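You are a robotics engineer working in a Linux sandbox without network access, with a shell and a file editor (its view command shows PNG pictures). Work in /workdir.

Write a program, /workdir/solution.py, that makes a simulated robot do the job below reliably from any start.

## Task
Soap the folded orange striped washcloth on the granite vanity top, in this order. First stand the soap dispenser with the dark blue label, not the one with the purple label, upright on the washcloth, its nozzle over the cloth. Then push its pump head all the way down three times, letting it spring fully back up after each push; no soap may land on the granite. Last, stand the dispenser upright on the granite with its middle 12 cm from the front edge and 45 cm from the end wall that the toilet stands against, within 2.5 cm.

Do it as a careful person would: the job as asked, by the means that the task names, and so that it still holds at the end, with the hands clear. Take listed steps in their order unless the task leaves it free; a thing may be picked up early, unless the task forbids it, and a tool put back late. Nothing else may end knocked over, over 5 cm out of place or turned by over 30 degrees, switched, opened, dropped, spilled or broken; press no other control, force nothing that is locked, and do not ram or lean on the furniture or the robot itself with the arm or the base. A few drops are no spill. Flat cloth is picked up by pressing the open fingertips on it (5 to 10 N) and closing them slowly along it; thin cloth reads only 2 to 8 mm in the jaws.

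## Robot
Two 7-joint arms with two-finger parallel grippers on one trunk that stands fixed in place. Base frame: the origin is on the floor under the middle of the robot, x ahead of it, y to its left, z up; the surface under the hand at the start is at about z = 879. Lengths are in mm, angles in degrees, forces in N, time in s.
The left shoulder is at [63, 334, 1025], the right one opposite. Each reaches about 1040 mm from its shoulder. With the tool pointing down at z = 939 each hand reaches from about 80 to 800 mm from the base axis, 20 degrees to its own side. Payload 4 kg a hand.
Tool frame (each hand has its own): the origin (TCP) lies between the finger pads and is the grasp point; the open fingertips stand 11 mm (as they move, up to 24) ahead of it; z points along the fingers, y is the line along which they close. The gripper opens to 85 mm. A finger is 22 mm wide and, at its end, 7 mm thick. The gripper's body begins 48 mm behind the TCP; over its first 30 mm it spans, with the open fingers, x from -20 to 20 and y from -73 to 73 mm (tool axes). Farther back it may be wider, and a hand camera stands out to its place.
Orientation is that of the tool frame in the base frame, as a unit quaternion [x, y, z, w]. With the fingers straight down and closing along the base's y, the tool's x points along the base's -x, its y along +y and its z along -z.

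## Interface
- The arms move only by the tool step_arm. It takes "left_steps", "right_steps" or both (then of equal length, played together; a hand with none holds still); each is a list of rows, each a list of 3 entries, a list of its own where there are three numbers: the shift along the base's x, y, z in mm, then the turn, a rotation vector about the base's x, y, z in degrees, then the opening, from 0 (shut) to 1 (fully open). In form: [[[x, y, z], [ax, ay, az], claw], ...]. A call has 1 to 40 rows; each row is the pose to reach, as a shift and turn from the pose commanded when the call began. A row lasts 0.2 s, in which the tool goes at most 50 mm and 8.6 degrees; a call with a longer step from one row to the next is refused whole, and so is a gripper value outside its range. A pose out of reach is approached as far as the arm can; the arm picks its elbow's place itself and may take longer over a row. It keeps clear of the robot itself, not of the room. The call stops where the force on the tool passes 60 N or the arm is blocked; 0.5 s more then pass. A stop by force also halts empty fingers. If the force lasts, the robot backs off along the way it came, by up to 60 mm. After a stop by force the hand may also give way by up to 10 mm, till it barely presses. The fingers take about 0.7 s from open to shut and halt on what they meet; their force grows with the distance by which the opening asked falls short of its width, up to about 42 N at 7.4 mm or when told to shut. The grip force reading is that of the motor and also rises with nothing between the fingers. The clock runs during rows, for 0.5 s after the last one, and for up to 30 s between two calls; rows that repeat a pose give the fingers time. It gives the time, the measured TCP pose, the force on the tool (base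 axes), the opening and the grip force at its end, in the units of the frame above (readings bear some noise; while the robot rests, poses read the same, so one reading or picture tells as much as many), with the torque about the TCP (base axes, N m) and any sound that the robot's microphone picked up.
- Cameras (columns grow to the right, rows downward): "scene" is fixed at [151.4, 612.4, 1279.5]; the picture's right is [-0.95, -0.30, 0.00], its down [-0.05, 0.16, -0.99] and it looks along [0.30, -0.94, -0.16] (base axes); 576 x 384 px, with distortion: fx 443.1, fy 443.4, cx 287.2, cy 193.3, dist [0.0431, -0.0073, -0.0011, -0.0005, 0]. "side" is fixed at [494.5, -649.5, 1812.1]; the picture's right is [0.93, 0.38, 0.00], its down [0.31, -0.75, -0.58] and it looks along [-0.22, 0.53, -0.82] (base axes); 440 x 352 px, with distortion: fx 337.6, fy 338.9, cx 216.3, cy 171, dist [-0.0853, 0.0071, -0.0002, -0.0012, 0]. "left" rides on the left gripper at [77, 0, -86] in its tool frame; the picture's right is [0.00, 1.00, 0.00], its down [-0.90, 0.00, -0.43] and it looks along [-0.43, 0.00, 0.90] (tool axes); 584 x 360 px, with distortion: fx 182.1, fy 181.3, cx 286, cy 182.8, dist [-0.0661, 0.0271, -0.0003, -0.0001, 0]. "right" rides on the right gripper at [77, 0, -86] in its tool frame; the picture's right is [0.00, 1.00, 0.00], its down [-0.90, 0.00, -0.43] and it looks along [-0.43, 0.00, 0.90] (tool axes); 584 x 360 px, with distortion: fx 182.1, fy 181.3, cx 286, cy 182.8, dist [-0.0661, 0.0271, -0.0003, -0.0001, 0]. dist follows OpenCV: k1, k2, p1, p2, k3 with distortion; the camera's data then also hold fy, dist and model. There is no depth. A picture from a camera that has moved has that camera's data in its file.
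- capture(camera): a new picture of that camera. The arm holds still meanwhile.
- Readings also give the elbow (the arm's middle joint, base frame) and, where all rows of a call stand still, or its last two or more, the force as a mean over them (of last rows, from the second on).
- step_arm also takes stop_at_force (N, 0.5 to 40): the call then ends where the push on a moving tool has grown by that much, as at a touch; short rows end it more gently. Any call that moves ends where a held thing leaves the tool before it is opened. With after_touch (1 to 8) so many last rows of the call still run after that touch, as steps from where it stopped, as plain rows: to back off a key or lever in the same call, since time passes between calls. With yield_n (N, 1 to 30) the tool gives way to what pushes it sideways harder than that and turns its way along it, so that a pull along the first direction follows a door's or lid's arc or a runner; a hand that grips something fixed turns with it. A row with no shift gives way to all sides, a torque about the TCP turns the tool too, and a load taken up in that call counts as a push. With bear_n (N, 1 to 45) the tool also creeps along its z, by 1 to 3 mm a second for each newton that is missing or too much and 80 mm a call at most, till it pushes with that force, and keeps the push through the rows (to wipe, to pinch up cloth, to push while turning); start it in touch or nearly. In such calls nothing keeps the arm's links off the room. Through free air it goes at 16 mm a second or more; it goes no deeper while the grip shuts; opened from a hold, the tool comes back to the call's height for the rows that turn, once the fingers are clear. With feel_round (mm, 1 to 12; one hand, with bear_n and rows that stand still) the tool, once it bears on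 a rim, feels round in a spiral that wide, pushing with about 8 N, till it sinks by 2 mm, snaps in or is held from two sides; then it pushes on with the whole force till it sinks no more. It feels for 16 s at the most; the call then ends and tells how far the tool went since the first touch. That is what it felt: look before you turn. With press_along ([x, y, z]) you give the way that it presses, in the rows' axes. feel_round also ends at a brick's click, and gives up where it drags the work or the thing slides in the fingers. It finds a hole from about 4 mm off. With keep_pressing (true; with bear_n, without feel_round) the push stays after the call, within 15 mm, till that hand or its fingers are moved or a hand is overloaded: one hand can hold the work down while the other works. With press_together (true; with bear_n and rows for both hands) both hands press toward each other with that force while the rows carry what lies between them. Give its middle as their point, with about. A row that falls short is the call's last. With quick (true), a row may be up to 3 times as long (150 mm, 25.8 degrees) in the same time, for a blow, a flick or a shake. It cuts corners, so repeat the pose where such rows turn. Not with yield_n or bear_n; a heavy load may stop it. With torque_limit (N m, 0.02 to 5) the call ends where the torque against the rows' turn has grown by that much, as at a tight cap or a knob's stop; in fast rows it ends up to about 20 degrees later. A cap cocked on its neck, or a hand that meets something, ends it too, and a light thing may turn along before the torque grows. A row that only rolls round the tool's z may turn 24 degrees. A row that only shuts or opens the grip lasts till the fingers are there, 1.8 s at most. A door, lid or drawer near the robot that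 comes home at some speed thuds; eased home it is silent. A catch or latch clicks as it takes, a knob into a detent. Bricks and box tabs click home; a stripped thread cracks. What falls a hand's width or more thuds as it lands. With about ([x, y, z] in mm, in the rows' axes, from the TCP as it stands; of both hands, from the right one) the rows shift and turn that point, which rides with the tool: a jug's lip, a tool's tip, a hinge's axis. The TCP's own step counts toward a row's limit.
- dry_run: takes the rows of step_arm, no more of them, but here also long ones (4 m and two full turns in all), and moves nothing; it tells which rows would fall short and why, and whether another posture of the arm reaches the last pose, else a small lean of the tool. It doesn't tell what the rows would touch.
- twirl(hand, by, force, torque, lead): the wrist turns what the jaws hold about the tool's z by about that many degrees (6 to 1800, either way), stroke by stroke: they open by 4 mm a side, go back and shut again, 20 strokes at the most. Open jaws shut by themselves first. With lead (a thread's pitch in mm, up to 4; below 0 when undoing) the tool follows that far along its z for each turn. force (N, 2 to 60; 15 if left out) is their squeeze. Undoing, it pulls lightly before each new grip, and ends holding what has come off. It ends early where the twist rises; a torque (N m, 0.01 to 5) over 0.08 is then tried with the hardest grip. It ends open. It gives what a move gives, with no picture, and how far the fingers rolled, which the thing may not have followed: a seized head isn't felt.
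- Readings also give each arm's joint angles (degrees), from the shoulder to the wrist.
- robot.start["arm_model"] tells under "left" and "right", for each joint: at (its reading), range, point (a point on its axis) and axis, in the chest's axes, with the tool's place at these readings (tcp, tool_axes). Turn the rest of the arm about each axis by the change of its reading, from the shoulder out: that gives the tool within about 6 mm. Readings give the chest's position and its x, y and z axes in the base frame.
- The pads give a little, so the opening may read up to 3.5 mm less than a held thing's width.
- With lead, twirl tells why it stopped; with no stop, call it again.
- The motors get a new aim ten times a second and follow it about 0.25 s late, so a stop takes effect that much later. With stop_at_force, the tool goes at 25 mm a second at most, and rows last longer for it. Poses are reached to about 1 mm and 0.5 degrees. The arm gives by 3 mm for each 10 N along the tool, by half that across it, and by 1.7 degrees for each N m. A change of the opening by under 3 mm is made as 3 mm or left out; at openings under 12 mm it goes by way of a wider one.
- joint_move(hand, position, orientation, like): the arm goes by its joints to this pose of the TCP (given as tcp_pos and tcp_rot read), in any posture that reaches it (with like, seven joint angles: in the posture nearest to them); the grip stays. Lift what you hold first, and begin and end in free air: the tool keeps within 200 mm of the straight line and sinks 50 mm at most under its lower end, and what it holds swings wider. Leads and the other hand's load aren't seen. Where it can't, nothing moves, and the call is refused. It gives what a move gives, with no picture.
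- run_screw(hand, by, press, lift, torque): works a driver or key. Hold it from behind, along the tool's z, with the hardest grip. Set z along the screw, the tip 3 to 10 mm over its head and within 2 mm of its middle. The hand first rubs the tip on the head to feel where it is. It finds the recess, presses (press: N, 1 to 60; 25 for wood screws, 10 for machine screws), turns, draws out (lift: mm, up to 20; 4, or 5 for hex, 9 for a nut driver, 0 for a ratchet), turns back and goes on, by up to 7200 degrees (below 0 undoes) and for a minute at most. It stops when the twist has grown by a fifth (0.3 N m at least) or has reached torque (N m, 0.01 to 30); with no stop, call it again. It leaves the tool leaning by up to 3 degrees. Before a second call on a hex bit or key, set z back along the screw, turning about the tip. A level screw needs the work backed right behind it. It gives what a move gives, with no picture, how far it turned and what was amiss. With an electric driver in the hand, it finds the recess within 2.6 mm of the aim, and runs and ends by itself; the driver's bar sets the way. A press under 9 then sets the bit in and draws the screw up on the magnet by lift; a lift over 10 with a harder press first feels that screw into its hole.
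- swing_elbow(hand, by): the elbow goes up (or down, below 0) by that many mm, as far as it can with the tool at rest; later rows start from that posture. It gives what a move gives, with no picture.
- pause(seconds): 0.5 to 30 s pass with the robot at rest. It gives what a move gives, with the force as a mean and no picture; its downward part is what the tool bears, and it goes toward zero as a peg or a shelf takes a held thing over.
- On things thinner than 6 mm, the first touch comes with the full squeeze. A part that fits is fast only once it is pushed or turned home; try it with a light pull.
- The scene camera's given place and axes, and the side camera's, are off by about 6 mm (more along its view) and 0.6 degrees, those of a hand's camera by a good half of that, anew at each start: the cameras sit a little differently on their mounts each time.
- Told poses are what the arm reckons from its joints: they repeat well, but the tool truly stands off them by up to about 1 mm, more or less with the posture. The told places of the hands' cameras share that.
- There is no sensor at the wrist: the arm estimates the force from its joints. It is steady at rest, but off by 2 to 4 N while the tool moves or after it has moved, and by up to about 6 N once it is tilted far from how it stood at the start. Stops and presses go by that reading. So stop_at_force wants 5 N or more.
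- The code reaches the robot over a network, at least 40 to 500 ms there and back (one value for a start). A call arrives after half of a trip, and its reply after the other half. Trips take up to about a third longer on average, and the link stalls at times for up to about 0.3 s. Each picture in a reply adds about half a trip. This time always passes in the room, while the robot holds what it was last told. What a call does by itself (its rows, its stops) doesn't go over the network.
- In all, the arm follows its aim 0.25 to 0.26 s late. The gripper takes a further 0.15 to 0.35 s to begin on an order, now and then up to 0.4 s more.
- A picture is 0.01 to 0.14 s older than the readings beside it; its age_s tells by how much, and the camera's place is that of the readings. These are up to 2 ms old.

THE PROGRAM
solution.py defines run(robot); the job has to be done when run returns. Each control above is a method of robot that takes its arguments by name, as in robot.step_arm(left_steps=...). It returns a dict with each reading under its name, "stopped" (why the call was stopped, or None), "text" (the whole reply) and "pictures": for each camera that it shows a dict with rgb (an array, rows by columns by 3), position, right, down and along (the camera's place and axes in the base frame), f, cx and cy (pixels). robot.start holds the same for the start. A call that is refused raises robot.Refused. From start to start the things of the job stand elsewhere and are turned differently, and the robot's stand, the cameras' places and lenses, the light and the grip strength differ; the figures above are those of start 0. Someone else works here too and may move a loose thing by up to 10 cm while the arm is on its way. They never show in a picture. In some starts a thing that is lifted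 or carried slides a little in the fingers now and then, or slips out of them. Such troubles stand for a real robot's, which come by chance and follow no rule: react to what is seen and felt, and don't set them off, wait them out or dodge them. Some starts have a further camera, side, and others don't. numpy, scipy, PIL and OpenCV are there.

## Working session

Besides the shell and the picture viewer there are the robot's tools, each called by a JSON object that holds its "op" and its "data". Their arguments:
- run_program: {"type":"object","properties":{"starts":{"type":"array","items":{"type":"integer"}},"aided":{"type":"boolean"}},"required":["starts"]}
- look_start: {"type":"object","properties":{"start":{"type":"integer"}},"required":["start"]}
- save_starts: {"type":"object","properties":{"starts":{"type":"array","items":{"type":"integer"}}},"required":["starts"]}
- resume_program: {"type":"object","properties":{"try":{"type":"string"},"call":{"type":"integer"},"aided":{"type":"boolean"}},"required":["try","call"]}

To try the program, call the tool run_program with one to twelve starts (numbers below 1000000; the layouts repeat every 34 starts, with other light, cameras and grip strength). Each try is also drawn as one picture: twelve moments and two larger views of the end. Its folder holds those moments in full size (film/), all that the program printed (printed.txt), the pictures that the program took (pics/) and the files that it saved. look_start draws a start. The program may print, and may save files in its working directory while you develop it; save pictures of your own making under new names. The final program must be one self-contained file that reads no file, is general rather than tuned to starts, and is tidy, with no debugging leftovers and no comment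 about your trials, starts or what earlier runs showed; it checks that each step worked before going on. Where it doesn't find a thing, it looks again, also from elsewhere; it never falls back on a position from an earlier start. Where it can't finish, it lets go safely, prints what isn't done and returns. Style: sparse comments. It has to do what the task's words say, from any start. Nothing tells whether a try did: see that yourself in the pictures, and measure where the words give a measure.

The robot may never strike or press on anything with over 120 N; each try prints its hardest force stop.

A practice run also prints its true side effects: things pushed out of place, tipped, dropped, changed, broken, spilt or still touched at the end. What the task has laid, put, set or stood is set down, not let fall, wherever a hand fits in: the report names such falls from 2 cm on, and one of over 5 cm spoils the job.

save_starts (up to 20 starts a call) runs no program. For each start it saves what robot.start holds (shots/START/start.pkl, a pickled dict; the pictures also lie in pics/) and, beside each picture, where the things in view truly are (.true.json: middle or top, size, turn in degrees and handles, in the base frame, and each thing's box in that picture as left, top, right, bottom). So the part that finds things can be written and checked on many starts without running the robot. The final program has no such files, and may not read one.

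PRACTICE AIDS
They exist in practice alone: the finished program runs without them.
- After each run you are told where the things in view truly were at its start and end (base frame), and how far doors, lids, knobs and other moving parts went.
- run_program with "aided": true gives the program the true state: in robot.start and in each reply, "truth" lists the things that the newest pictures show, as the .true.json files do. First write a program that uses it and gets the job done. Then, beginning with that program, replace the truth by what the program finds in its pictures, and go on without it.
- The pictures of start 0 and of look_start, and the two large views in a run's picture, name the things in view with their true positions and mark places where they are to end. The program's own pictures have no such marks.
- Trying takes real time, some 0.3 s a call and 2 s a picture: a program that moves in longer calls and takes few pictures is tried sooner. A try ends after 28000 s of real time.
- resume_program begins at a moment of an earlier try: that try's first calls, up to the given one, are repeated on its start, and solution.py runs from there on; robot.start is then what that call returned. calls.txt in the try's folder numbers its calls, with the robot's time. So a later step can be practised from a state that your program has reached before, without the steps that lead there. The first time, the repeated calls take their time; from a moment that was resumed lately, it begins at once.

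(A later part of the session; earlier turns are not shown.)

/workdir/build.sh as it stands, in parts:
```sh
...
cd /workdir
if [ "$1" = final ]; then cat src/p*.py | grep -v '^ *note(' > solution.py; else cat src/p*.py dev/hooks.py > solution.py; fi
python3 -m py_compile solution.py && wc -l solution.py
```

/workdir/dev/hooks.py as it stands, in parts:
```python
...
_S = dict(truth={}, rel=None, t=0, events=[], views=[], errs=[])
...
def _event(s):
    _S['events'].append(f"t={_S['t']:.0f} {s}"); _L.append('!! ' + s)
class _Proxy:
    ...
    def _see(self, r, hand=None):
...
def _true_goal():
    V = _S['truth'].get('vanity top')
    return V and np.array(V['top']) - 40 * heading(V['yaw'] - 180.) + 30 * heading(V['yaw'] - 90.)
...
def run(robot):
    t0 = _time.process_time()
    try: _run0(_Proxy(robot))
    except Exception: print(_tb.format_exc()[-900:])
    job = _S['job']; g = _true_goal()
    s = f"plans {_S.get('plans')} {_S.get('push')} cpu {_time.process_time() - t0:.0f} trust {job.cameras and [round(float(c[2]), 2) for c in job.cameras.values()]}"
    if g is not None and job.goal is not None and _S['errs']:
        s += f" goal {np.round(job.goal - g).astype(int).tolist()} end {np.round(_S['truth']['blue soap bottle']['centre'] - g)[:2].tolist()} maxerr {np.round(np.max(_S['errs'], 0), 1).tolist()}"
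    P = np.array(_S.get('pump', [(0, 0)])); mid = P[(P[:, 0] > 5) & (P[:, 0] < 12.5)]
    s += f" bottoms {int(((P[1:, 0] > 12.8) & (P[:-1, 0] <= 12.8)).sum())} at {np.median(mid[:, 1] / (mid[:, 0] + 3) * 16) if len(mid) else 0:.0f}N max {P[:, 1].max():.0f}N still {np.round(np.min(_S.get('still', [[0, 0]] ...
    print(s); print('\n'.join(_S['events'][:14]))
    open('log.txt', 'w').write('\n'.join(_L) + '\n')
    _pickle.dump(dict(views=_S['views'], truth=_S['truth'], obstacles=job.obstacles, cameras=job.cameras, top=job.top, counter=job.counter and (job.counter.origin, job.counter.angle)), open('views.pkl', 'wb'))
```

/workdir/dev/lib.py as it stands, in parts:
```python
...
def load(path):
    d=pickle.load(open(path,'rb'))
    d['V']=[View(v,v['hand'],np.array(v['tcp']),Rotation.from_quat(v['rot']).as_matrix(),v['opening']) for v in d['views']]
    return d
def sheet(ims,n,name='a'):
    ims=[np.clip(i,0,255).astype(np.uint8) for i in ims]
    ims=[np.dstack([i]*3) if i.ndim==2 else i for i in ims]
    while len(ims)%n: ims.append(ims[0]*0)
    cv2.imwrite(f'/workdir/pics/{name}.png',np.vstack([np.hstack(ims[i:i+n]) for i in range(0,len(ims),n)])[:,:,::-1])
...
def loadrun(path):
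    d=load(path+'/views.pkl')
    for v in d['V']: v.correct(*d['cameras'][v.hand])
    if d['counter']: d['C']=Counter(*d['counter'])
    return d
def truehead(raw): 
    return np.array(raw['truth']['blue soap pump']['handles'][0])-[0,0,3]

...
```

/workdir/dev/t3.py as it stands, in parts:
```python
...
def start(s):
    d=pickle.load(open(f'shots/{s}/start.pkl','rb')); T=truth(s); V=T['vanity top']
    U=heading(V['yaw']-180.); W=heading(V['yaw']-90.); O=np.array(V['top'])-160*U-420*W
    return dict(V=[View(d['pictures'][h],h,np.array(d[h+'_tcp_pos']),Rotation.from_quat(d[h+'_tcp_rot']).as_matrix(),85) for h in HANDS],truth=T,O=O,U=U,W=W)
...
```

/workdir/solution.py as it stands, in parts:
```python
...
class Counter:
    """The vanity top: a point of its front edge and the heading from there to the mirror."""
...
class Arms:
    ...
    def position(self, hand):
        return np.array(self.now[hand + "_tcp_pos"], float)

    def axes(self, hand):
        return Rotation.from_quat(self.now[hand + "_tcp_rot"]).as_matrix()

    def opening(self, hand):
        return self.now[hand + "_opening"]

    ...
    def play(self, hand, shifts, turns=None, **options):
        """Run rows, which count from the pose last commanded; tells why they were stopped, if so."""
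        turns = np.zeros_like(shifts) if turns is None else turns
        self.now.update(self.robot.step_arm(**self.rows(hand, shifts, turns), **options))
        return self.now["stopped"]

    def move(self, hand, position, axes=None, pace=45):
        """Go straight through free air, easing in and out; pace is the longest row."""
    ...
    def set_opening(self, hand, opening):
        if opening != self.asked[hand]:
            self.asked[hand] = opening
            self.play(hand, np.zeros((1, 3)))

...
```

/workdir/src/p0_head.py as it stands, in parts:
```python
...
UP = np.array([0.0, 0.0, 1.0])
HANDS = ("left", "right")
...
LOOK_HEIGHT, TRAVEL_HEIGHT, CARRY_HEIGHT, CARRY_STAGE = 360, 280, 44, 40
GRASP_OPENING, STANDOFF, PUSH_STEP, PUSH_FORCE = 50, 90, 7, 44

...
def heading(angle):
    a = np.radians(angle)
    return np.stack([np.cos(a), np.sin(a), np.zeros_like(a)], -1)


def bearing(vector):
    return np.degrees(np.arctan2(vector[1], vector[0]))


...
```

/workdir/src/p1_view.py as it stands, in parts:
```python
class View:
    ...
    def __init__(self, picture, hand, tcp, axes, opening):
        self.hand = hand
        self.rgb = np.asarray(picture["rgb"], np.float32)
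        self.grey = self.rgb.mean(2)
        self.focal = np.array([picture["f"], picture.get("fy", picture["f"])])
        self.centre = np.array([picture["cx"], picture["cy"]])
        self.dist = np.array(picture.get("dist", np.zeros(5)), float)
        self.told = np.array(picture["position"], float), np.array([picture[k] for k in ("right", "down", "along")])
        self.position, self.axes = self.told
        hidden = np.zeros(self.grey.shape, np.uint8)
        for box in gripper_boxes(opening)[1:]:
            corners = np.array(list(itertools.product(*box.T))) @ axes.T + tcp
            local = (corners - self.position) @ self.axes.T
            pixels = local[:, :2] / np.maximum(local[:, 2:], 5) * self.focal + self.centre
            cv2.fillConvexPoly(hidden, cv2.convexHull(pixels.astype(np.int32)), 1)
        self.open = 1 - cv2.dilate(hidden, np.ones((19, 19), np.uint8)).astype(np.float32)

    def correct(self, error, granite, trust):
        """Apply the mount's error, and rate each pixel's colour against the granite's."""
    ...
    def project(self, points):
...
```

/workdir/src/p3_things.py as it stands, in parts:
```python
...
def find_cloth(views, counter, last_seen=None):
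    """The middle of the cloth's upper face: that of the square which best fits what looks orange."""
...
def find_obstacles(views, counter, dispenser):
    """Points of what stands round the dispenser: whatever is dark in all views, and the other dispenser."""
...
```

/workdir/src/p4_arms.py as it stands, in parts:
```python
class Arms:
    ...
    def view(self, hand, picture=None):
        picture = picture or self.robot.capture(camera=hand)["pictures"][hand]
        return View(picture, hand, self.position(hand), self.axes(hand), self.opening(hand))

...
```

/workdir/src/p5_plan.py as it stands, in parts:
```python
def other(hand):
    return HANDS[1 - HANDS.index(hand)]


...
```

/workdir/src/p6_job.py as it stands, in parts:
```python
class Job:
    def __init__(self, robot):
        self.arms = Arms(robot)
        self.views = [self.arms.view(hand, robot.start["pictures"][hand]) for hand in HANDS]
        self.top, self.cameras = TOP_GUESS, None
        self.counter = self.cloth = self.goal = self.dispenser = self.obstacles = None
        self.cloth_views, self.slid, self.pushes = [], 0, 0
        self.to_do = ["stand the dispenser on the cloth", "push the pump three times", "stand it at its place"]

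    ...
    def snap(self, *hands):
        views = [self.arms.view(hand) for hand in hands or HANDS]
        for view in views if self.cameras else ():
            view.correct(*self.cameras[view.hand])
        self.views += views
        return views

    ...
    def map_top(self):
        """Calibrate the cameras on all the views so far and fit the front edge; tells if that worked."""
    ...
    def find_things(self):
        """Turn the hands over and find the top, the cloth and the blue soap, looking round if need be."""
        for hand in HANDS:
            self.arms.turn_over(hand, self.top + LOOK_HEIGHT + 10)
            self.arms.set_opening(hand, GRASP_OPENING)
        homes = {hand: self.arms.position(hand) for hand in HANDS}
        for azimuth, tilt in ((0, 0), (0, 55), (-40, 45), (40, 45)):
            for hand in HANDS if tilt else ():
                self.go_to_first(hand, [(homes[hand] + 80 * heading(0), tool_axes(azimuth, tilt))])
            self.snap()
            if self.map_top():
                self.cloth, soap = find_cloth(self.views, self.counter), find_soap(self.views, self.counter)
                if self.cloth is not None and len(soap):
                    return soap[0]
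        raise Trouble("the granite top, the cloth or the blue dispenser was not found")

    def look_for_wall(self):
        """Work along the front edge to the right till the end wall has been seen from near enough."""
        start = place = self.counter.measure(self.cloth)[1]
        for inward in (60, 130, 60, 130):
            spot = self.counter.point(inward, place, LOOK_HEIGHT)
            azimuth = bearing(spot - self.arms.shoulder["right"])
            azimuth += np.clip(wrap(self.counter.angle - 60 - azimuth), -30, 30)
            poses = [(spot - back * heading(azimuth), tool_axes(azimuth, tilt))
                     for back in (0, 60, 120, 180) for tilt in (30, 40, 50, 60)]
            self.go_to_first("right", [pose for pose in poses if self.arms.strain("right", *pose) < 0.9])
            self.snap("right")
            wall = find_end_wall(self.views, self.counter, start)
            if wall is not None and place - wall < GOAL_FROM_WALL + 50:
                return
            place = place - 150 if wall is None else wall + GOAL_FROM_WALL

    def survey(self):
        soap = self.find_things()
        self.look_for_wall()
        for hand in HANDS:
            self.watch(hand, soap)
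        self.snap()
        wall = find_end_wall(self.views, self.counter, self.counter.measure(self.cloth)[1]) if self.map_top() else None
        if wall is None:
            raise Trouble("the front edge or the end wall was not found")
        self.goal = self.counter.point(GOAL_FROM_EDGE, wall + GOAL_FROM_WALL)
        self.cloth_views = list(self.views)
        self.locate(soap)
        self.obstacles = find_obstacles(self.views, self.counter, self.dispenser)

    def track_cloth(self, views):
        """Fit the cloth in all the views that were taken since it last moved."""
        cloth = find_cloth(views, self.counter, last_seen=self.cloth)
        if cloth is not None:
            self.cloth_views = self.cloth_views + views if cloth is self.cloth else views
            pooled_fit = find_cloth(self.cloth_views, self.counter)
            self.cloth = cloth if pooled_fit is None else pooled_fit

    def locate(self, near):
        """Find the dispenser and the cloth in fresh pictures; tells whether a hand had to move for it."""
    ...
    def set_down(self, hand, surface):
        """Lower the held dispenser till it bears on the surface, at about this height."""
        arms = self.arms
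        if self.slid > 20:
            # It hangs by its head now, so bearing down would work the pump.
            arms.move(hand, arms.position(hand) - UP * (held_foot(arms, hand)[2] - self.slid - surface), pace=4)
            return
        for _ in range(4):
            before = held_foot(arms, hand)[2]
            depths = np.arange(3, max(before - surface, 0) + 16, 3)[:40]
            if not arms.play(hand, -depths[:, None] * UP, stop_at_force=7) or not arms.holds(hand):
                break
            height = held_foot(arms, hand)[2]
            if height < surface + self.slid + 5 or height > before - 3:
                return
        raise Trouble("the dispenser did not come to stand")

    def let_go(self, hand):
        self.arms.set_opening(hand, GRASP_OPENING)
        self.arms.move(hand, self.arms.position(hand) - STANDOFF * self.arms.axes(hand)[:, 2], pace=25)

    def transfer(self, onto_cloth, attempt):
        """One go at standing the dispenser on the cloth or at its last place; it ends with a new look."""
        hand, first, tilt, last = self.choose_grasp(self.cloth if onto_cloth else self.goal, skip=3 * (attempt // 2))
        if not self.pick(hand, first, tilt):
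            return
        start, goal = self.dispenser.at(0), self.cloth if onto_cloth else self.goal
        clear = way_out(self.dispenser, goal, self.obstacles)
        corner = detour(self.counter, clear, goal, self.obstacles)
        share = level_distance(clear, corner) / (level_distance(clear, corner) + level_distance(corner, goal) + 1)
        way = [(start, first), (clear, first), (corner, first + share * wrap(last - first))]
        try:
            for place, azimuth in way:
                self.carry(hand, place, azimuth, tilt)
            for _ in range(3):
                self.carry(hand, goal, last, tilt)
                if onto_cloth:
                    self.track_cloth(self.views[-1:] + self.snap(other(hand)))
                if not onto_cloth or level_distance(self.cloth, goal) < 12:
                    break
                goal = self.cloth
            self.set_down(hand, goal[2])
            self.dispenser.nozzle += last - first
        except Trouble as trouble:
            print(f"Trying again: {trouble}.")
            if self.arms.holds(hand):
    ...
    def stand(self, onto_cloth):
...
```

View /workdir/pics/a.png

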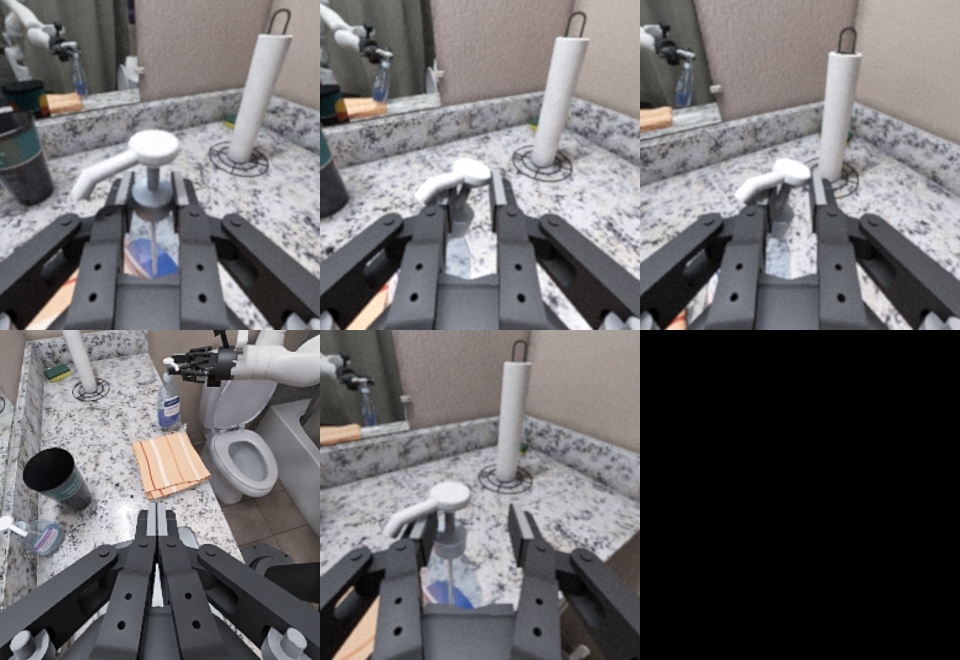

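```bash
cd /workdir && python3 - <<'E'
p='src/p1_view.py'; s=open(p).read()
s=s.replace('''        self.rgb = np.asarray(picture["rgb"], np.float32)
        self.grey = self.rgb.mean(2)''','''        self.rgb = np.asarray(picture["rgb"], np.uint8)
        self.grey = self.rgb.mean(2, np.float32)''')
open(p,'w').write(s)
p='src/p6_job.py'; s=open(p).read()
s=s.replace('''            view.correct(*self.cameras[view.hand])
        self.views += views
        return views''','''            view.correct(*self.cameras[view.hand])
        return views''')
s=s.replace('''            self.snap()
            if self.map_top():''','''            self.views += self.snap()
            if self.map_top():''')
s=s.replace('''            self.snap("right")''','''            self.views += self.snap("right")''')
s=s.replace('''        self.snap()
        wall = find_end_wall''','''        self.views += self.snap()
        wall = find_end_wall''')
s=s.replace('''        self.cloth_views = list(self.views)
        self.locate(soap)
        self.obstacles = find_obstacles(self.views, self.counter, self.dispenser)''','''        self.locate(soap)
        self.obstacles = find_obstacles(self.views, self.counter, self.dispenser)''')
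s=s.replace('''        """Fit the cloth in all the views that were taken since it last moved."""''','''        """Fit the cloth in the views that were taken since it last moved, and keep those."""''')
s=s.replace('''            self.cloth_views = self.cloth_views + views if cloth is self.cloth else views
            pooled_fit = find_cloth(self.cloth_views, self.counter)''','''            self.views = self.views[:14] + views if cloth is self.cloth else views
            pooled_fit = find_cloth(self.views, self.counter)''')
s=s.replace('self.cloth_views, self.slid, self.pushes = [], 0, 0','self.slid, self.pushes = 0, 0')
s=s.replace('self.track_cloth(self.views[-1:] + self.snap(other(hand)))','self.track_cloth(self.snap())')
open(p,'w').write(s)
p='dev/hooks.py'; s=open(p).read()
s=s.replace('''cpu {_time.process_time() - t0:.0f} ''','''cpu {_time.process_time() - t0:.0f} mem {__import__('resource').getrusage(0).ru_maxrss // 1000} ''')
s=s.replace("obstacles=job.obstacles,","obstacles=job.obstacles, goal=job.goal, cloth=job.cloth,")
open(p,'w').write(s)
E
grep -n 'self.views' src/p6_job.py; grep -n 'rgb' src/p*.py; grep -nE '^> (choose_grasp|pick|carry|set_down)|^[0-9]+ .*o=2[5-8]' runs/019_start103/log.txt | cut -c1-100 | tail -22;  grep -nE '^> (choose_grasp)' -A3 runs/019_start207/log.txt | cut -c1-100 | head -12; sed -n '108,113p' runs/019_start207/calls.txt
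```

```text
5:        self.views = [self.arms.view(hand, robot.start["pictures"][hand]) for hand in HANDS]
41:        for view in self.views:
43:        calibration = calibrate(self.views, self.top)
47:        for view in self.views:
49:        self.cameras = {hand: (errors[hand], *exposure) for hand, exposure in exposures(self.views, self.top).items()}
50:        for view in self.views:
52:        counter = guess_front(self.views, self.top)
53:        self.counter = counter and refine_front(self.views, counter)
65:            self.views += self.snap()
67:                self.cloth, soap = find_cloth(self.views, self.counter), find_soap(self.views, self.counter)
82:            self.views += self.snap("right")
83:            wall = find_end_wall(self.views, self.counter, start)
93:        self.views += self.snap()
94:        wall = find_end_wall(self.views, self.counter, self.counter.measure(self.cloth)[1]) if self.map_top() else None
99:        self.obstacles = find_obstacles(self.views, self.counter, self.dispenser)
105:            self.views = self.views[:14] + views if cloth is self.cloth else views
106:            pooled_fit = find_cloth(self.views, self.counter)
src/p1_view.py:7:        self.rgb = np.asarray(picture["rgb"], np.uint8)
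src/p1_view.py:8:        self.grey = self.rgb.mean(2, np.float32)
src/p1_view.py:26:        red, green, blue = np.moveaxis(self.rgb / granite.astype(np.float32), 2, 0)
src/p1_view.py:28:        self.lit = self.open * (self.rgb.min(2) < 246)
src/p1_view.py:146:        rgb, = view.sample(plane, view.rgb)
src/p1_view.py:147:        pixels[view.hand].append(rgb[ndimage.minimum_filter(seen, 7) > 0.5])
src/p1_view.py:149:    return {hand: (rgb[rgb.max(1) < 250].mean(0), (rgb.min(1) < 246).mean()) for hand, rgb in pixels.items()}
96:47 step_arm right t=63.9 p=[332.0, -75.5, 1057.4] F=[-0.7, 0.5, 2.2] o=26.4/37.9 q=[33, -15, -6, 
176:> choose_grasp [[350.0, -300.0, 880.0]] {'skip': 0}
181:> pick ['right', 44.0, 40] 
195:106 step_arm right t=237.4 p=[330.7, -73.4, 1059.1] F=[0.7, 1.0, -1.4] o=26.4/37.6 q=[32, -15, -
197:> carry ['right', [334.0, -70.0, 898.0], 44.0, 40] 
198:107 step_arm right t=240.1 p=[330.3, -74.1, 1085.3] F=[-0.9, 1.0, -3.7] o=26.4/37.8 q=[32, -17, 
202:> carry ['right', [403.0, -30.0, 898.0], 44.0, 40] 
203:109 step_arm right t=286.6 p=[353.0, -59.3, 1087.6] F=[-2.2, -0.1, -2.7] o=26.4/38.6 q=[31, -13,
207:111 step_arm right t=288.6 p=[376.1, -47.0, 1089.2] F=[-0.8, 1.7, -2.3] o=26.4/37.9 q=[31, -9, -
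211:113 step_arm right t=290.4 p=[399.6, -33.8, 1087.2] F=[-1.2, -0.4, -1.7] o=26.4/37.6 q=[31, -5, 
215:> carry ['right', [376.0, -165.0, 889.0], 46.0, 40] 
216:115 step_arm right t=292.2 p=[392.6, -67.7, 1087.7] F=[-0.3, 2.2, -1.9] o=26.4/37.4 q=[31, -9, -
220:117 step_arm right t=294.1 p=[385.8, -100.6, 1087.1] F=[-0.3, 2.4, -1.2] o=26.4/37.5 q=[32, -12,
224:119 step_arm right t=295.9 p=[379.3, -135.0, 1086.3] F=[0.2, 1.1, -1.8] o=26.4/37.3 q=[33, -16, 
228:121 step_arm right t=297.7 p=[373.0, -168.8, 1086.7] F=[0.6, 1.4, -2.1] o=26.4/37.7 q=[32, -18, 
232:> carry ['right', [350.0, -300.0, 880.0], 47.0, 40] 
233:123 step_arm right t=299.6 p=[366.0, -202.2, 1086.5] F=[0.5, 1.9, -1.1] o=26.4/37.7 q=[32, -22, 
237:125 step_arm right t=303.1 p=[359.2, -236.2, 1088.0] F=[0.9, 0.9, -2.2] o=26.4/37.4 q=[32, -24, 
241:127 step_arm right t=305.0 p=[353.2, -269.5, 1086.5] F=[-0.4, 1.0, -1.6] o=26.4/37.7 q=[33, -26,
245:129 step_arm right t=306.8 p=[346.3, -303.9, 1087.2] F=[0.3, 2.6, -2.5] o=26.4/37.7 q=[33, -27, 
249:> set_down ['right', 880.0] 
250:131 step_arm right t=311.6 p=[347.0, -303.7, 1041.0] F=[-0.4, 0.9, 0.8] o=26.4/38.1 q=[38, -26, 
41:> choose_grasp [[785.0, 47.0, 899.0]] {'skip': 0}
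42-> watch ['left', [770.0, 250.0, 882.0], [785.0, 47.0, 899.0]] 
43-25 step_arm left t=38.9 p=[494.6, 430.8, 1240.6] F=[0.6, -3.3, 1.1] o=50.5/0.1 q=[-35, 8, 14, 85,
44-   grasp right 39.59 80 27.87
--
192:> choose_grasp [[956.0, -108.0, 881.0]] {'skip': 0}
193-> watch ['left', [787.0, 46.0, 900.0], [956.0, -108.0, 881.0]] 
194-110 step_arm left t=264.6 p=[671.1, 315.1, 1240.8] F=[0.9, -4.3, 1.1] o=0.0/28.0 q=[-34, 32, -25
195-   grasp right 27.71 80 14.20
--
274:> choose_grasp [[956.0, -108.0, 881.0]] {'skip': 0}
275-> watch ['left', [894.0, -105.0, 885.0], [956.0, -108.0, 881.0]] 
108 261.3 s pause
109 261.8 s dry_run
110 264.6 s step_arm
111 264.8 s dry_run
112 268.1 s step_arm
113 269.6 s step_arm
```

```bash
cd /workdir && python3 - <<'E'
p='src/p6_job.py'; s=open(p).read()
s=s.replace('''        self.locate(soap)
        self.obstacles = find_obstacles(self.views, self.counter, self.dispenser)''','''        views = self.views
        self.locate(soap)
        self.obstacles = find_obstacles(views, self.counter, self.dispenser)''')
s=s.replace('''        self.arms.set_opening(hand, GRASP_OPENING)
        self.arms.move(hand, self.arms.position(hand) - STANDOFF * self.arms.axes(hand)[:, 2], pace=25)
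''','''        """Open and back away, from the collar's height, where the nozzle can't catch on a finger."""
        arms = self.arms
        arms.set_opening(hand, 85 if self.slid > FAR_SLIDE else GRASP_OPENING)
        if self.slid > FAR_SLIDE:
            arms.move(hand, arms.position(hand) - UP * self.slid, pace=6)
        arms.move(hand, arms.position(hand) - STANDOFF * arms.axes(hand)[:, 2], pace=25)
''')
s=s.replace('if self.slid > 20:','if self.slid > FAR_SLIDE:')
open(p,'w').write(s)
p='src/p0_head.py'; s=open(p).read()
s=s.replace('GRASP_OPENING, STANDOFF, PUSH_STEP, PUSH_FORCE = 50, 90, 7, 44','GRASP_OPENING, STANDOFF, FAR_SLIDE, PUSH_STEP, PUSH_FORCE = 50, 90, 15, 7, 44')
open(p,'w').write(s)
E
cat > dev/rig.py <<'E'

# ---- test rig: resume with a known scene, loosen the grip once during the carry ----
def run(robot):
    d = _pickle.load(open(_SRC + '/views.pkl', 'rb')); st = _pickle.load(open('/workdir/shots/0/start.pkl', 'rb'))
    px = _Proxy(robot); px.start = dict(robot.start, arm_model=st['arm_model'], pictures={h: robot.capture(camera=h)['pictures'][h] for h in HANDS})
    _S['truth'] = dict(d['truth']); px._see(robot.start); _S['events'].clear()
    job = Job(px); job.arms.asked = {h: 0 if job.arms.opening(h) < 30 else 50 for h in HANDS}
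    job.cameras, job.top, job.counter, job.obstacles = d['cameras'], d['top'], Counter(*d['counter']), d['obstacles']
    job.views = []; job.goal = _true_goal(); job.cloth = np.array(d['truth']['orange washcloth']['centre']) + [0, 0, 8.]
    home = None
    carry0, state = Job.check_hold, dict(n=0, at=None)
    def check(self, hand):
        state['n'] += 1
        if state['n'] == state['at']:
            a = self.arms; a.asked[hand] = 31; a.play(hand, np.zeros((1, 3))); a.asked[hand] = 0; a.play(hand, np.zeros((1, 3))); _event('loosened')
        return carry0(self, hand)
    Job.check_hold = check
    try:
        job.locate(job.cloth); del _S['events'][:]
        for onto, at in _PLAN:
            state.update(n=0, at=at); _event(f'== onto {onto} at {at}')
            job.stand(onto_cloth=onto)
    except Exception: print(_tb.format_exc()[-500:])
    print('\n'.join(_S['events'][:40])); open('log.txt', 'w').write('\n'.join(_L) + '\n')
    _pickle.dump(dict(d, views=_S['views']), open('views.pkl', 'wb'))
E
cat > rig.sh <<'E'
#!/bin/sh
cd /workdir; (cat src/p*.py dev/hooks.py; echo "_SRC, _PLAN = '/workdir/runs/$1', $2"; cat dev/rig.py) > solution.py; python3 -m py_compile solution.py
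E
chmod +x rig.sh; ./rig.sh 019_start207 "[(False,4),(True,3),(False,3)]"
```

```text
(no output)
```

{"op": "resume_program", "data": {"try": "runs/019_start207", "call": 110, "aided": true}}

```text
start 207: the program ran to its end; ended at 296 s after 36 calls; force stops 0; side effects: soap blue is still touched; picture: runs/020_start207/film.png
truly, at the start (base frame, mm): blue soap bottle middle [770.0, 251.0, 961.0], turned -100.0 degrees; orange washcloth middle [783.0, 44.0, 890.0], its own corners [[775.0, 180.0, 882.0], [761.0, 171.0, 887.0], [759.0, 173.0, 893.0], [787.0, 169.0, 897.0]], 27% lying open; blue soap pump middle [762.0, 253.0, 1072.0], slid to -0.0 (shut 0.0, open 13.0); vanity top top [1004.0, -99.0, 879.0], turned -135.0 degrees; wipes tub lid middle [304.0, 696.0, 1094.0], turned to -0.0 degrees (shut 0.0, open 120.0); bathroom spray trigger middle [442.0, 680.0, 1087.0], turned to -0.0 degrees (shut 0.0, open 22.0); wipes tub middle [305.0, 697.0, 984.0], turned -35.0 degrees; glass spray trigger middle [493.0, 796.0, 1115.0], turned to -0.0 degrees (shut 0.0, open 22.0); bathroom spray middle [433.0, 716.0, 1009.0], turned 15.0 degrees; glass spray middle [477.0, 830.0, 1023.0], turned 25.0 degrees
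truly, at the end (base frame, mm): blue soap bottle middle [927.0, -78.0, 961.0], turned -142.0 degrees; orange washcloth middle [783.0, 44.0, 890.0], its own corners [[775.0, 180.0, 882.0], [761.0, 171.0, 887.0], [759.0, 173.0, 893.0], [787.0, 169.0, 897.0]], 27% lying open; blue soap pump middle [923.0, -71.0, 1072.0], slid to -0.0 (shut 0.0, open 13.0); vanity top top [1004.0, -99.0, 879.0], turned -135.0 degrees; paper towel roll middle [1236.0, -127.0, 1023.0], turned -135.0 degrees; paper towel stand middle [1236.0, -127.0, 1040.0], turned -100.0 degrees; lilac soap pump middle [923.0, 398.0, 1044.0], slid to -0.0 (shut 0.0, open 13.0); mini hair clip middle [880.0, 182.0, 884.0], turned -125.0 degrees; mini hair clip jaw middle [876.0, 184.0, 884.0], turned to -0.0 degrees (shut 0.0, open 55.0); mini hair clip jaw middle [818.0, 193.0, 884.0], turned to -0.0 degrees (shut 0.0, open 55.0); mini hair clip middle [822.0, 195.0, 884.0], turned -65.0 degrees; cold faucet handle middle [788.0, 523.0, 944.0], turned to 0.0 degrees (shut 0.0, open 75.0); tall plastic cup middle [948.0, 275.0, 963.0], turned -80.0 degrees; lilac soap bottle middle [930.0, 399.0, 947.0], turned -85.0 degrees; hot faucet handle middle [698.0, 613.0, 944.0], turned to 0.0 degrees (shut 0.0, open 75.0)
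truly, parts that move: blue soap pump slides from 0 (shut) to 13 (open) mm: -0 at the start, -0 to 12.8 on the way, -0 at the end; wipes tub lid turns from 0 (shut) to 120 (open) degrees: -0 at the start, -0 to -0 on the way, -0 at the end; bathroom spray trigger turns from 0 (shut) to 22 (open) degrees: -0 at the start, -0 to -0 on the way, -0 at the end; glass spray trigger turns from 0 (shut) to 22 (open) degrees: -0 at the start, -0 to -0 on the way, -0 at the end; hot faucet handle turns from 0 (shut) to 75 (open) degrees: 0 at the start, 0 to 0 on the way, 0 at the end; cold faucet handle turns from 0 (shut) to 75 (open) degrees: 0 at the start, 0 to 0 on the way, 0 at the end; lilac soap pump slides from 0 (shut) to 13 (open) mm: -0 at the start, -0 to -0 on the way, -0 at the end; pop-up stopper slides from 0 (shut) to 12 (open) mm: 0 at the start, 0 to 0 on the way, 0 at the end

    self.let_go(hand)
    ~~~~~~~~~~~^^^^^^
  File "solution.py", line 1050, in g
    r = f(self, *a, **k)
  File "solution.py", line 854, in let_go
    arms.move(hand, arms.position(hand) - UP * self.slid, pace=6)
    ~~~~~~~~~^^^^^^^^^^^^^^^^^^^^^^^^^^^^^^^^^^^^^^^^^^^^^^^^^^^^
  File "solution.py", line 528, in move
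    raise Trouble(f"the {hand} hand did not get where it was sent ({stopped or 'out of reach'})")
<run_path>.Trouble: the right hand did not get where it was sent (out of reach)

t=0 == onto False at 4
t=282 loosened
t=296 moved blue soap bottle [-4.0, 4.0, -1.0] yaw -142.0>-142.0 tilt 0
```

```bash
cd /workdir && grep -v 'capture\|^   head\|^   soap\|^   cloth\|^   nozzle\|check_hold' runs/020_start207/log.txt | cut -c1-150 | sed 's/step_arm //; s/ q=\[[^]]*\]//' | tail -22
```

```text
20 right t=281.6 p=[832.5, -6.4, 1082.1] F=[1.8, -0.5, 2.8] o=7.6/38.0 
   rel 4.69 -0.50 -96.10 -139.34 4.00
!! loosened
   slid 19 0.59 4 0 -19 true 21.7
22 right t=282.7 p=[833.3, -6.6, 1100.4] F=[0.5, -2.0, -1.1] o=7.6/38.9 
   slid 19 0.63 4 1 -19 true 21.0
24 right t=284.0 p=[861.2, -32.7, 1100.6] F=[0.4, -2.0, -1.3] o=7.6/38.8 
   slid 19 0.66 4 0 -19 true 21.2
> carry ['right', [955.0, -106.0, 879.0], 14.0, 80] 
26 right t=285.3 p=[890.0, -58.5, 1099.5] F=[2.2, 0.9, -0.9] o=7.6/38.7 
   slid 18 0.56 4 0 -18 true 21.1
28 right t=286.6 p=[918.5, -82.2, 1098.8] F=[2.7, -2.8, 0.5] o=7.6/38.6 
   slid 19 0.53 4 0 -19 true 21.4
30 right t=287.9 p=[946.4, -108.0, 1100.8] F=[1.8, -2.2, 0.0] o=7.6/38.5 
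   slid 19 0.56 4 0 -19 true 22.5
> set_down ['right', 879.0] 
32 right t=292.2 p=[946.8, -108.1, 1058.7] F=[0.0, -3.7, 4.9] o=7.6/39.2 
> let_go ['right'] 
33 right t=294.6 p=[946.5, -108.0, 1058.5] F=[1.6, -2.2, 0.2] o=84.5/0.0 
   released [931.0, -82.0, 962.0] -142.00 2
34 right t=296.1 p=[946.7, -108.1, 1052.6] F=[0.8, -0.8, 13.4] o=85.1/1.3 
!! moved blue soap bottle [-4.0, 4.0, -1.0] yaw -142.0>-142.0 tilt 0
```

```bash
cd /workdir && python3 - <<'E'
p='src/p6_job.py'; s=open(p).read()
a=s.index('    def let_go('); b=s.index('    def transfer(')
s=s[:a]+'''    def let_go(self, hand):
        arms, back = self.arms, -self.arms.axes(hand)[:, 2]
        arms.set_opening(hand, GRASP_OPENING)
        if self.slid > FAR_SLIDE:
            # The head or the nozzle may rest on a finger, which must not rise under them.
            arms.play(hand, -UP * np.arange(2, self.slid + 2, 2)[:, None], stop_at_force=5)
            arms.move(hand, arms.position(hand) + 50 * heading(bearing(back)), pace=8)
        arms.move(hand, arms.position(hand) + STANDOFF * back, pace=25)

'''+s[b:]
open(p,'w').write(s)
E
./rig.sh 019_start207 "[(False,4),(True,3),(False,3),(True,4)]"
```

```text
(no output)
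```

{"op": "resume_program", "data": {"try": "runs/019_start207", "call": 110, "aided": true}}

```text
start 207: the program ran to its end; ended at 326 s after 67 calls; force stops 0; side effects: soap blue is still touched; soap blue pump is still touched; picture: runs/021_start207/film.png
truly, at the start (base frame, mm): blue soap bottle middle [770.0, 251.0, 961.0], turned -100.0 degrees; orange washcloth middle [783.0, 44.0, 890.0], its own corners [[775.0, 180.0, 882.0], [761.0, 171.0, 887.0], [759.0, 173.0, 893.0], [787.0, 169.0, 897.0]], 27% lying open; blue soap pump middle [762.0, 253.0, 1072.0], slid to -0.0 (shut 0.0, open 13.0); vanity top top [1004.0, -99.0, 879.0], turned -135.0 degrees; wipes tub lid middle [304.0, 696.0, 1094.0], turned to -0.0 degrees (shut 0.0, open 120.0); bathroom spray trigger middle [442.0, 680.0, 1087.0], turned to -0.0 degrees (shut 0.0, open 22.0); wipes tub middle [305.0, 697.0, 984.0], turned -35.0 degrees; glass spray trigger middle [493.0, 796.0, 1115.0], turned to -0.0 degrees (shut 0.0, open 22.0); bathroom spray middle [433.0, 716.0, 1009.0], turned 15.0 degrees; glass spray middle [477.0, 830.0, 1023.0], turned 25.0 degrees
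truly, at the end (base frame, mm): blue soap bottle middle [406.0, -233.0, 1145.0], turned -137.0 degrees; orange washcloth middle [783.0, 44.0, 890.0], its own corners [[775.0, 180.0, 882.0], [761.0, 171.0, 887.0], [759.0, 173.0, 893.0], [787.0, 169.0, 897.0]], 27% lying open; blue soap pump middle [439.0, -233.0, 1251.0], slid to -0.0 (shut 0.0, open 13.0); vanity top top [1004.0, -99.0, 879.0], turned -135.0 degrees; lilac soap pump middle [923.0, 398.0, 1044.0], slid to -0.0 (shut 0.0, open 13.0)
truly, parts that move: blue soap pump slides from 0 (shut) to 13 (open) mm: -0 at the start, -0 to -0 on the way, -0 at the end; wipes tub lid turns from 0 (shut) to 120 (open) degrees: -0 at the start, -0 to -0 on the way, -0 at the end; bathroom spray trigger turns from 0 (shut) to 22 (open) degrees: -0 at the start, -0 to -0 on the way, -0 at the end; glass spray trigger turns from 0 (shut) to 22 (open) degrees: -0 at the start, -0 to -0 on the way, -0 at the end; lilac soap pump slides from 0 (shut) to 13 (open) mm: -0 at the start, -0 to -0 on the way, -0 at the end; cold faucet handle turns from 0 (shut) to 75 (open) degrees: 0 at the start, 0 to 0 on the way, 0 at the end; sink drain lift rod slides from 0 (shut) to 24 (open) mm: -0 at the start, -0 to -0 on the way, -0 at the end; hot faucet handle turns from 0 (shut) to 75 (open) degrees: 0 at the start, 0 to 0 on the way, 0 at the end
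File "solution.py", line 861, in transfer
    if not self.pick(hand, first, tilt):
           ~~~~~~~~~^^^^^^^^^^^^^^^^^^^
  File "solution.py", line 1051, in g
    r = f(self, *a, **k)
  File "solution.py", line 801, in pick
    looked_round = self.locate(planned.at(0))
  File "solution.py", line 1051, in g
    r = f(self, *a, **k)
  File "solution.py", line 774, in locate
    raise Trouble("the blue dispenser was not seen standing")
<run_path>.Trouble: the blue dispenser was not seen standing

t=0 == onto False at 4
t=281 loosened
t=300 moved blue soap bottle [-46.0, -10.0, 0.0] yaw -135.0>-136.0 tilt 11
t=302 moved blue soap bottle [-67.0, -24.0, 9.0] yaw -136.0>-138.0 tilt 8
t=302 moved blue soap bottle [-6.0, -4.0, 0.0] yaw -138.0>-138.0 tilt 6
t=302 moved blue soap bottle [6.0, 6.0, 0.0] yaw -138.0>-139.0 tilt 8
t=305 moved blue soap bottle [-13.0, -13.0, -1.0] yaw -139.0>-138.0 tilt 7
t=305 moved blue soap bottle [4.0, 3.0, 0.0] yaw -138.0>-138.0 tilt 6
t=306 moved blue soap bottle [0.0, 2.0, 90.0] yaw -138.0>-138.0 tilt 6
t=308 moved blue soap bottle [-80.0, -30.0, -1.0] yaw -138.0>-139.0 tilt 6
t=310 moved blue soap bottle [7.0, 6.0, -111.0] yaw -139.0>-140.0 tilt 9
t=310 moved blue soap bottle [-7.0, -6.0, 0.0] yaw -140.0>-139.0 tilt 6
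t=310 moved blue soap bottle [-8.0, -8.0, 0.0] yaw -139.0>-139.0 tilt 8
t=311 moved blue soap bottle [10.0, 10.0, 0.0] yaw -139.0>-140.0 tilt 7
t=311 moved blue soap bottle [-5.0, -5.0, -1.0] yaw -140.0>-139.0 tilt 6
t=314 moved blue soap bottle [9.0, 8.0, 112.0] yaw -139.0>-140.0 tilt 8
t=318 moved blue soap bottle [-168.0, -223.0, 86.0] yaw -140.0>-108.0 tilt 27
t=321 moved blue soap bottle [62.0, -55.0, -1.0] yaw -108.0>-101.0 tilt 28
t=326 moved blue soap bottle [-219.0, 188.0, -3.0] yaw -101.0>-137.0 tilt 20
```

```bash
cd /workdir && grep -v 'capture\|^   head\|^   soap\|^   cloth\|^   nozzle\|check_hold' runs/021_start207/log.txt | cut -c1-150 | sed 's/step_arm //; s/ q=\[[^]]*\]//' | grep -A9 set_down | head -12; cat > dev/t18.py <<'E'
exec(open('/workdir/dev/lib.py').read())
d=loadrun(sys.argv[1]); t0,t1=map(float,sys.argv[2:4])
ims=[]
for i,v in enumerate(d['views']):
    if t0<v['t']<t1:
        V=d['V'][i]; px=V.project(truehead(v)[None]-[0,0,25])[0]; s=1 if v['hand']=='right' else 2.5
        ims.append(cv2.resize(cv2.getRectSubPix(V.rgb,(int(260/s),int(220/s)),tuple(map(float,px))),(390,330)))
sheet(ims[:6],3)
E
python3 dev/t18.py runs/021_start207 287 311
```

```text
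> set_down ['right', 879.0] 
32 right t=294.6 p=[947.0, -108.5, 1061.1] F=[4.0, -2.7, 2.1] o=23.1/38.6 
> let_go ['right'] 
33 right t=295.9 p=[947.1, -108.4, 1059.8] F=[3.8, -1.2, 1.7] o=50.5/0.0 
   released [930.0, -77.0, 964.0] -135.00 12
34 right t=297.9 p=[947.5, -108.4, 1056.2] F=[4.6, 0.3, 2.7] o=50.5/0.0  the force on the tool changed by as m
35 right t=300.4 p=[899.1, -120.7, 1056.8] F=[1.4, -2.0, 3.2] o=50.5/0.1 
!! moved blue soap bottle [-46.0, -10.0, 0.0] yaw -135.0>-136.0 tilt 11
36 right t=302.2 p=[812.7, -141.8, 1071.4] F=[2.5, -1.3, -0.7] o=50.5/0.0 
!! moved blue soap bottle [-67.0, -24.0, 9.0] yaw -136.0>-138.0 tilt 8
```

View /workdir/pics/a.png

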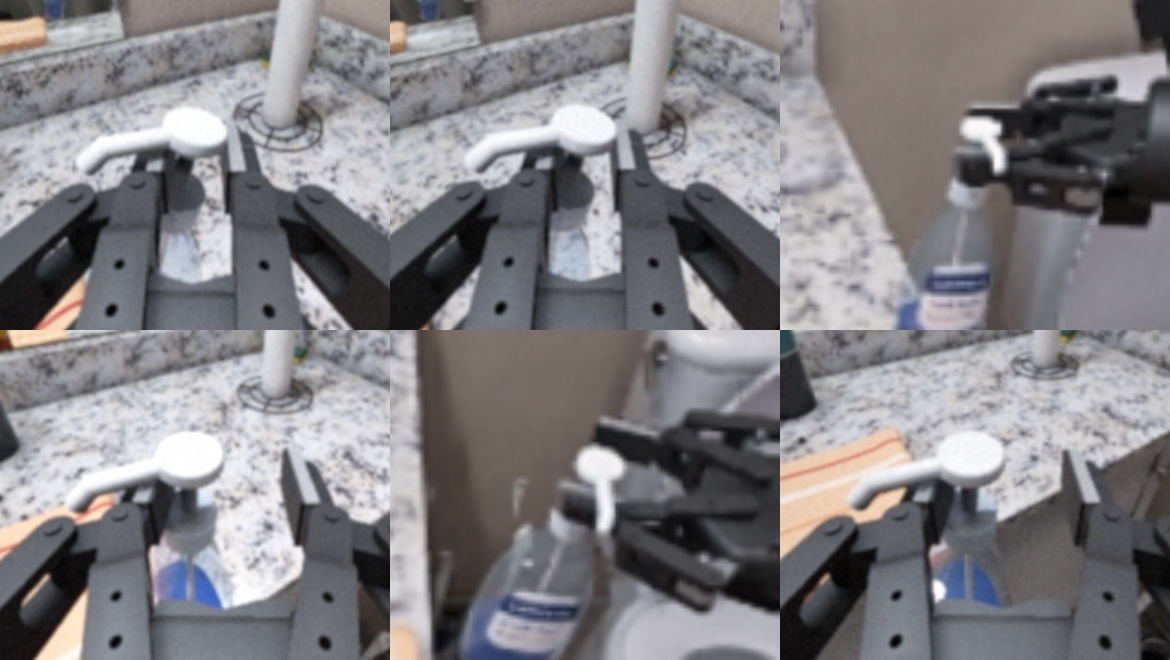

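```bash
cd /workdir && sed -n '176,181p' runs/019_start103/log.txt | cut -c1-80; ./rig.sh 019_start103 "[(False,5),(True,3),(False,6),(True,2),(False,1)]"
```

```text
> choose_grasp [[350.0, -300.0, 880.0]] {'skip': 0}
> watch ['left', [334.0, -70.0, 899.0], [350.0, -300.0, 880.0]] 
96 dry left left hand would fall short: row 1 (row 1: the arm would meet the rob
98 step_arm left t=226.0 p=[341.5, 214.8, 1240.6] F=[-1.4, 0.2, -3.2] o=50.5/0.0
   grasp right 44.25 40 46.95
> pick ['right', 44.0, 40] 
```

{"op": "resume_program", "data": {"try": "runs/019_start103", "call": 100, "aided": true}}

```text
start 103: the program ran to its end; ended at 543 s after 325 calls; force stops 0; side effects: none; picture: runs/022_start103/film.png
truly, at the start (base frame, mm): blue soap bottle middle [458.0, 87.0, 961.0], turned -145.0 degrees; orange washcloth middle [335.0, -73.0, 890.0], its own corners [[425.0, 29.0, 882.0], [409.0, 32.0, 887.0], [409.0, 35.0, 893.0], [426.0, 13.0, 897.0]], 27% lying open; blue soap pump middle [454.0, 93.0, 1072.0], slid to -0.0 (shut 0.0, open 13.0); vanity top top [390.0, -330.0, 879.0], turned 180.0 degrees; lilac soap pump middle [684.0, 79.0, 1044.0], slid to -0.0 (shut 0.0, open 13.0); tall plastic cup middle [615.0, -26.0, 963.0], turned -125.0 degrees; paper towel roll middle [534.0, -514.0, 1023.0], turned 180.0 degrees
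truly, at the end (base frame, mm): blue soap bottle middle [352.0, -303.0, 961.0], turned 166.0 degrees; orange washcloth middle [335.0, -73.0, 890.0], its own corners [[425.0, 29.0, 882.0], [409.0, 32.0, 887.0], [409.0, 34.0, 893.0], [425.0, 10.0, 898.0]], 27% lying open; blue soap pump middle [354.0, -296.0, 1072.0], slid to -0.0 (shut 0.0, open 13.0); vanity top top [390.0, -330.0, 879.0], turned 180.0 degrees; paper towel roll middle [534.0, -514.0, 1023.0], turned 180.0 degrees; paper towel stand middle [534.0, -514.0, 1040.0], turned -145.0 degrees; mini hair clip jaw middle [465.0, 8.0, 884.0], turned to -0.0 degrees (shut 0.0, open 55.0); mini hair clip jaw middle [500.0, -40.0, 884.0], turned to -0.0 degrees (shut 0.0, open 55.0); tall plastic cup middle [615.0, -26.0, 963.0], turned -125.0 degrees; lilac soap pump middle [684.0, 79.0, 1044.0], slid to -0.0 (shut 0.0, open 13.0)
truly, parts that move: blue soap pump slides from 0 (shut) to 13 (open) mm: -0 at the start, -0 to 13 on the way, -0 at the end; lilac soap pump slides from 0 (shut) to 13 (open) mm: -0 at the start, -0 to -0 on the way, -0 at the end; cold faucet handle turns from 0 (shut) to 75 (open) degrees: 0 at the start, 0 to 0 on the way, 0 at the end; bathroom spray trigger turns from 0 (shut) to 22 (open) degrees: -0 at the start, -0 to -0 on the way, -0 at the end; hot faucet handle turns from 0 (shut) to 75 (open) degrees: 0 at the start, 0 to 0 on the way, 0 at the end; sink drain lift rod slides from 0 (shut) to 24 (open) mm: -0 at the start, -0 to -0 on the way, -0 at the end; wipes tub lid turns from 0 (shut) to 120 (open) degrees: -0 at the start, -0 to -0 on the way, -0 at the end; glass spray trigger turns from 0 (shut) to 22 (open) degrees: -0 at the start, -0 to -0 on the way, -0 at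 the end
Trying again: the dispenser slipped out of the fingers.
t=0 == onto False at 5
t=250 loosened
t=296 == onto True at 3
t=312 loosened
t=333 moved blue soap bottle [-10.0, -9.0, 0.0] yaw 149.0>149.0 tilt 10
t=392 == onto False at 6
t=411 loosened
t=434 == onto True at 2
t=449 loosened
t=474 == onto False at 1
t=487 moved blue soap bottle [1.0, 6.0, -3.0] yaw 164.0>161.0 tilt 7
t=487 loosened
```

```bash
cd /workdir && grep -E -A4 '^!! loosened|^> set_down' runs/022_start103/log.txt | grep -v 'capture\|^   head\|^   soap\|^   cloth\|^   nozzle\|check_hold\|^--\|> carry' | cut -c1-130 | sed 's/step_arm //; s/ q=\[[^]]*\]//'; grep -E 'rel |^   grasp' runs/022_start103/log.txt
```

```text
!! loosened
   slid 27 0.68 4 3 -27 true 27.3
25 right t=250.8 p=[385.9, -101.1, 1113.3] F=[-0.2, 1.6, -2.7] o=26.4/37.4 
> set_down ['right', 879.0] 
39 right t=263.7 p=[345.9, -303.6, 1069.1] F=[1.0, 0.9, 2.2] o=26.4/37.8 
> let_go ['right'] 
40 right t=265.1 p=[345.9, -303.6, 1068.0] F=[0.3, 1.2, 0.4] o=50.5/0.1 
   released [341.0, -293.0, 961.0] -160.00 1
> set_down ['right', 879.0] 
64 right t=293.3 p=[346.9, -303.5, 1041.7] F=[-0.5, 0.1, -0.1] o=26.4/37.9 : the force 
> let_go ['right'] 
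65 right t=294.5 p=[346.9, -304.0, 1041.7] F=[1.3, 0.4, -0.1] o=50.5/0.1 
   released [350.0, -299.0, 961.0] -161.00 0
!! loosened
   slid 43 0.51 -2 -4 -43 true 45.8
86 right t=313.4 p=[344.6, -265.2, 1128.6] F=[-0.1, 1.6, -4.0] o=26.4/37.8 
> set_down ['right', 898.0] 
100 right t=324.1 p=[332.5, -79.4, 1103.5] F=[1.5, 0.9, 1.8] o=26.4/37.6 
> let_go ['right'] 
101 right t=325.3 p=[332.4, -79.4, 1103.5] F=[1.6, 0.6, 1.0] o=49.6/0.0 
   released [324.0, -68.0, 979.0] 149.00 2
> set_down ['right', 898.0] 
131 right t=361.3 p=[331.6, -75.6, 1059.0] F=[1.3, 0.8, 1.9] o=27.5/37.4 : the force on
> let_go ['right'] 
132 right t=362.5 p=[331.3, -75.8, 1057.7] F=[0.4, -0.1, -0.2] o=50.5/0.0 
   released [341.0, -48.0, 979.0] -173.00 1
> set_down ['right', 898.0] 
162 right t=389.2 p=[332.3, -75.8, 1057.7] F=[-0.6, 0.4, 3.6] o=26.4/37.3 : the force 
> let_go ['right'] 
163 right t=390.4 p=[332.5, -76.0, 1056.3] F=[0.1, 1.3, -0.4] o=50.5/0.1 
   released [334.0, -72.0, 979.0] -164.00 1
!! loosened
   slid 31 0.80 2 0 -31 true 28.3
190 right t=412.1 p=[385.9, -152.1, 1116.4] F=[0.1, 0.2, -2.2] o=26.4/37.3 
> set_down ['right', 879.0] 
202 right t=423.8 p=[346.9, -303.2, 1071.3] F=[0.9, 0.0, 0.0] o=26.4/38.1 
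> let_go ['right'] 
203 right t=425.0 p=[346.9, -303.2, 1071.5] F=[1.1, 0.0, 1.4] o=50.8/0.0 
   released [348.0, -295.0, 961.0] -168.00 0
!! loosened
   slid 43 0.53 1 0 -43 true 45.6
226 right t=450.9 p=[345.5, -299.7, 1129.7] F=[0.5, 0.4, -2.9] o=27.3/37.7 
> set_down ['right', 898.0] 
242 right t=463.4 p=[332.5, -79.3, 1102.7] F=[0.6, 0.7, 2.1] o=27.3/37.7 
> let_go ['right'] 
243 right t=464.8 p=[332.4, -79.1, 1101.5] F=[0.4, 0.0, 0.4] o=50.5/0.1 
   released [326.0, -69.0, 979.0] 162.00 1
!! loosened
> let_go ['right'] 
263 right t=488.9 p=[321.5, -75.9, 1085.9] F=[0.3, 1.3, -1.3] o=49.9/0.0 
264 right t=490.7 p=[284.6, -101.4, 1164.4] F=[0.1, 0.0, -2.1] o=49.9/0.0 
> set_down ['right', 879.0] 
296 right t=516.6 p=[346.7, -302.8, 1045.8] F=[0.5, 0.5, 0.1] o=26.4/37.4 : the force o
> let_go ['right'] 
297 right t=517.8 p=[346.7, -302.9, 1045.8] F=[0.5, 0.4, 0.1] o=50.5/0.0 
   released [336.0, -316.0, 961.0] 162.00 1
> set_down ['right', 879.0] 
319 right t=539.9 p=[346.6, -303.6, 1042.4] F=[0.8, 1.1, 0.2] o=26.7/37.6 : the force o
> let_go ['right'] 
320 right t=541.1 p=[345.6, -303.6, 1042.1] F=[1.8, 0.6, -0.3] o=49.9/0.1 
   released [352.0, -303.0, 961.0] 166.00 0
   grasp right 44.43 40 46.69
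   rel 5.24 -1.26 -80.40 167.12 1.00
   rel 6.93 1.00 -106.40 168.10 2.00
   grasp right 48.48 40 46.69
   rel 4.73 -0.22 -80.60 151.43 0.00
   grasp right 46.81 35 43.58
   rel 4.82 0.26 -79.90 152.03 1.00
   rel 3.17 8.41 -125.30 105.65 5.00
   grasp right 4.95 30 43.88
   rel 17.25 7.23 -81.40 143.66 8.00
   grasp right 35.61 35 43.89
   rel 5.42 0.19 -81.10 151.52 1.00
   grasp right 44.07 35 46.69
   rel 6.02 -0.39 -80.50 152.01 1.00
   rel 6.50 1.02 -107.90 147.30 1.00
   grasp right 47.81 35 43.61
   rel 5.17 0.11 -80.90 144.33 0.00
   rel 3.71 6.33 -125.10 118.19 3.00
   grasp right 35.07 30 36.69
   rel 5.65 -3.27 -81.50 127.70 2.00
   grasp right 45.12 35 46.69
   rel -7.79 -1.07 -82.50 114.54 6.00
   grasp right 33.59 35 36.69
   rel 4.72 -1.21 -80.90 129.45 0.00
```

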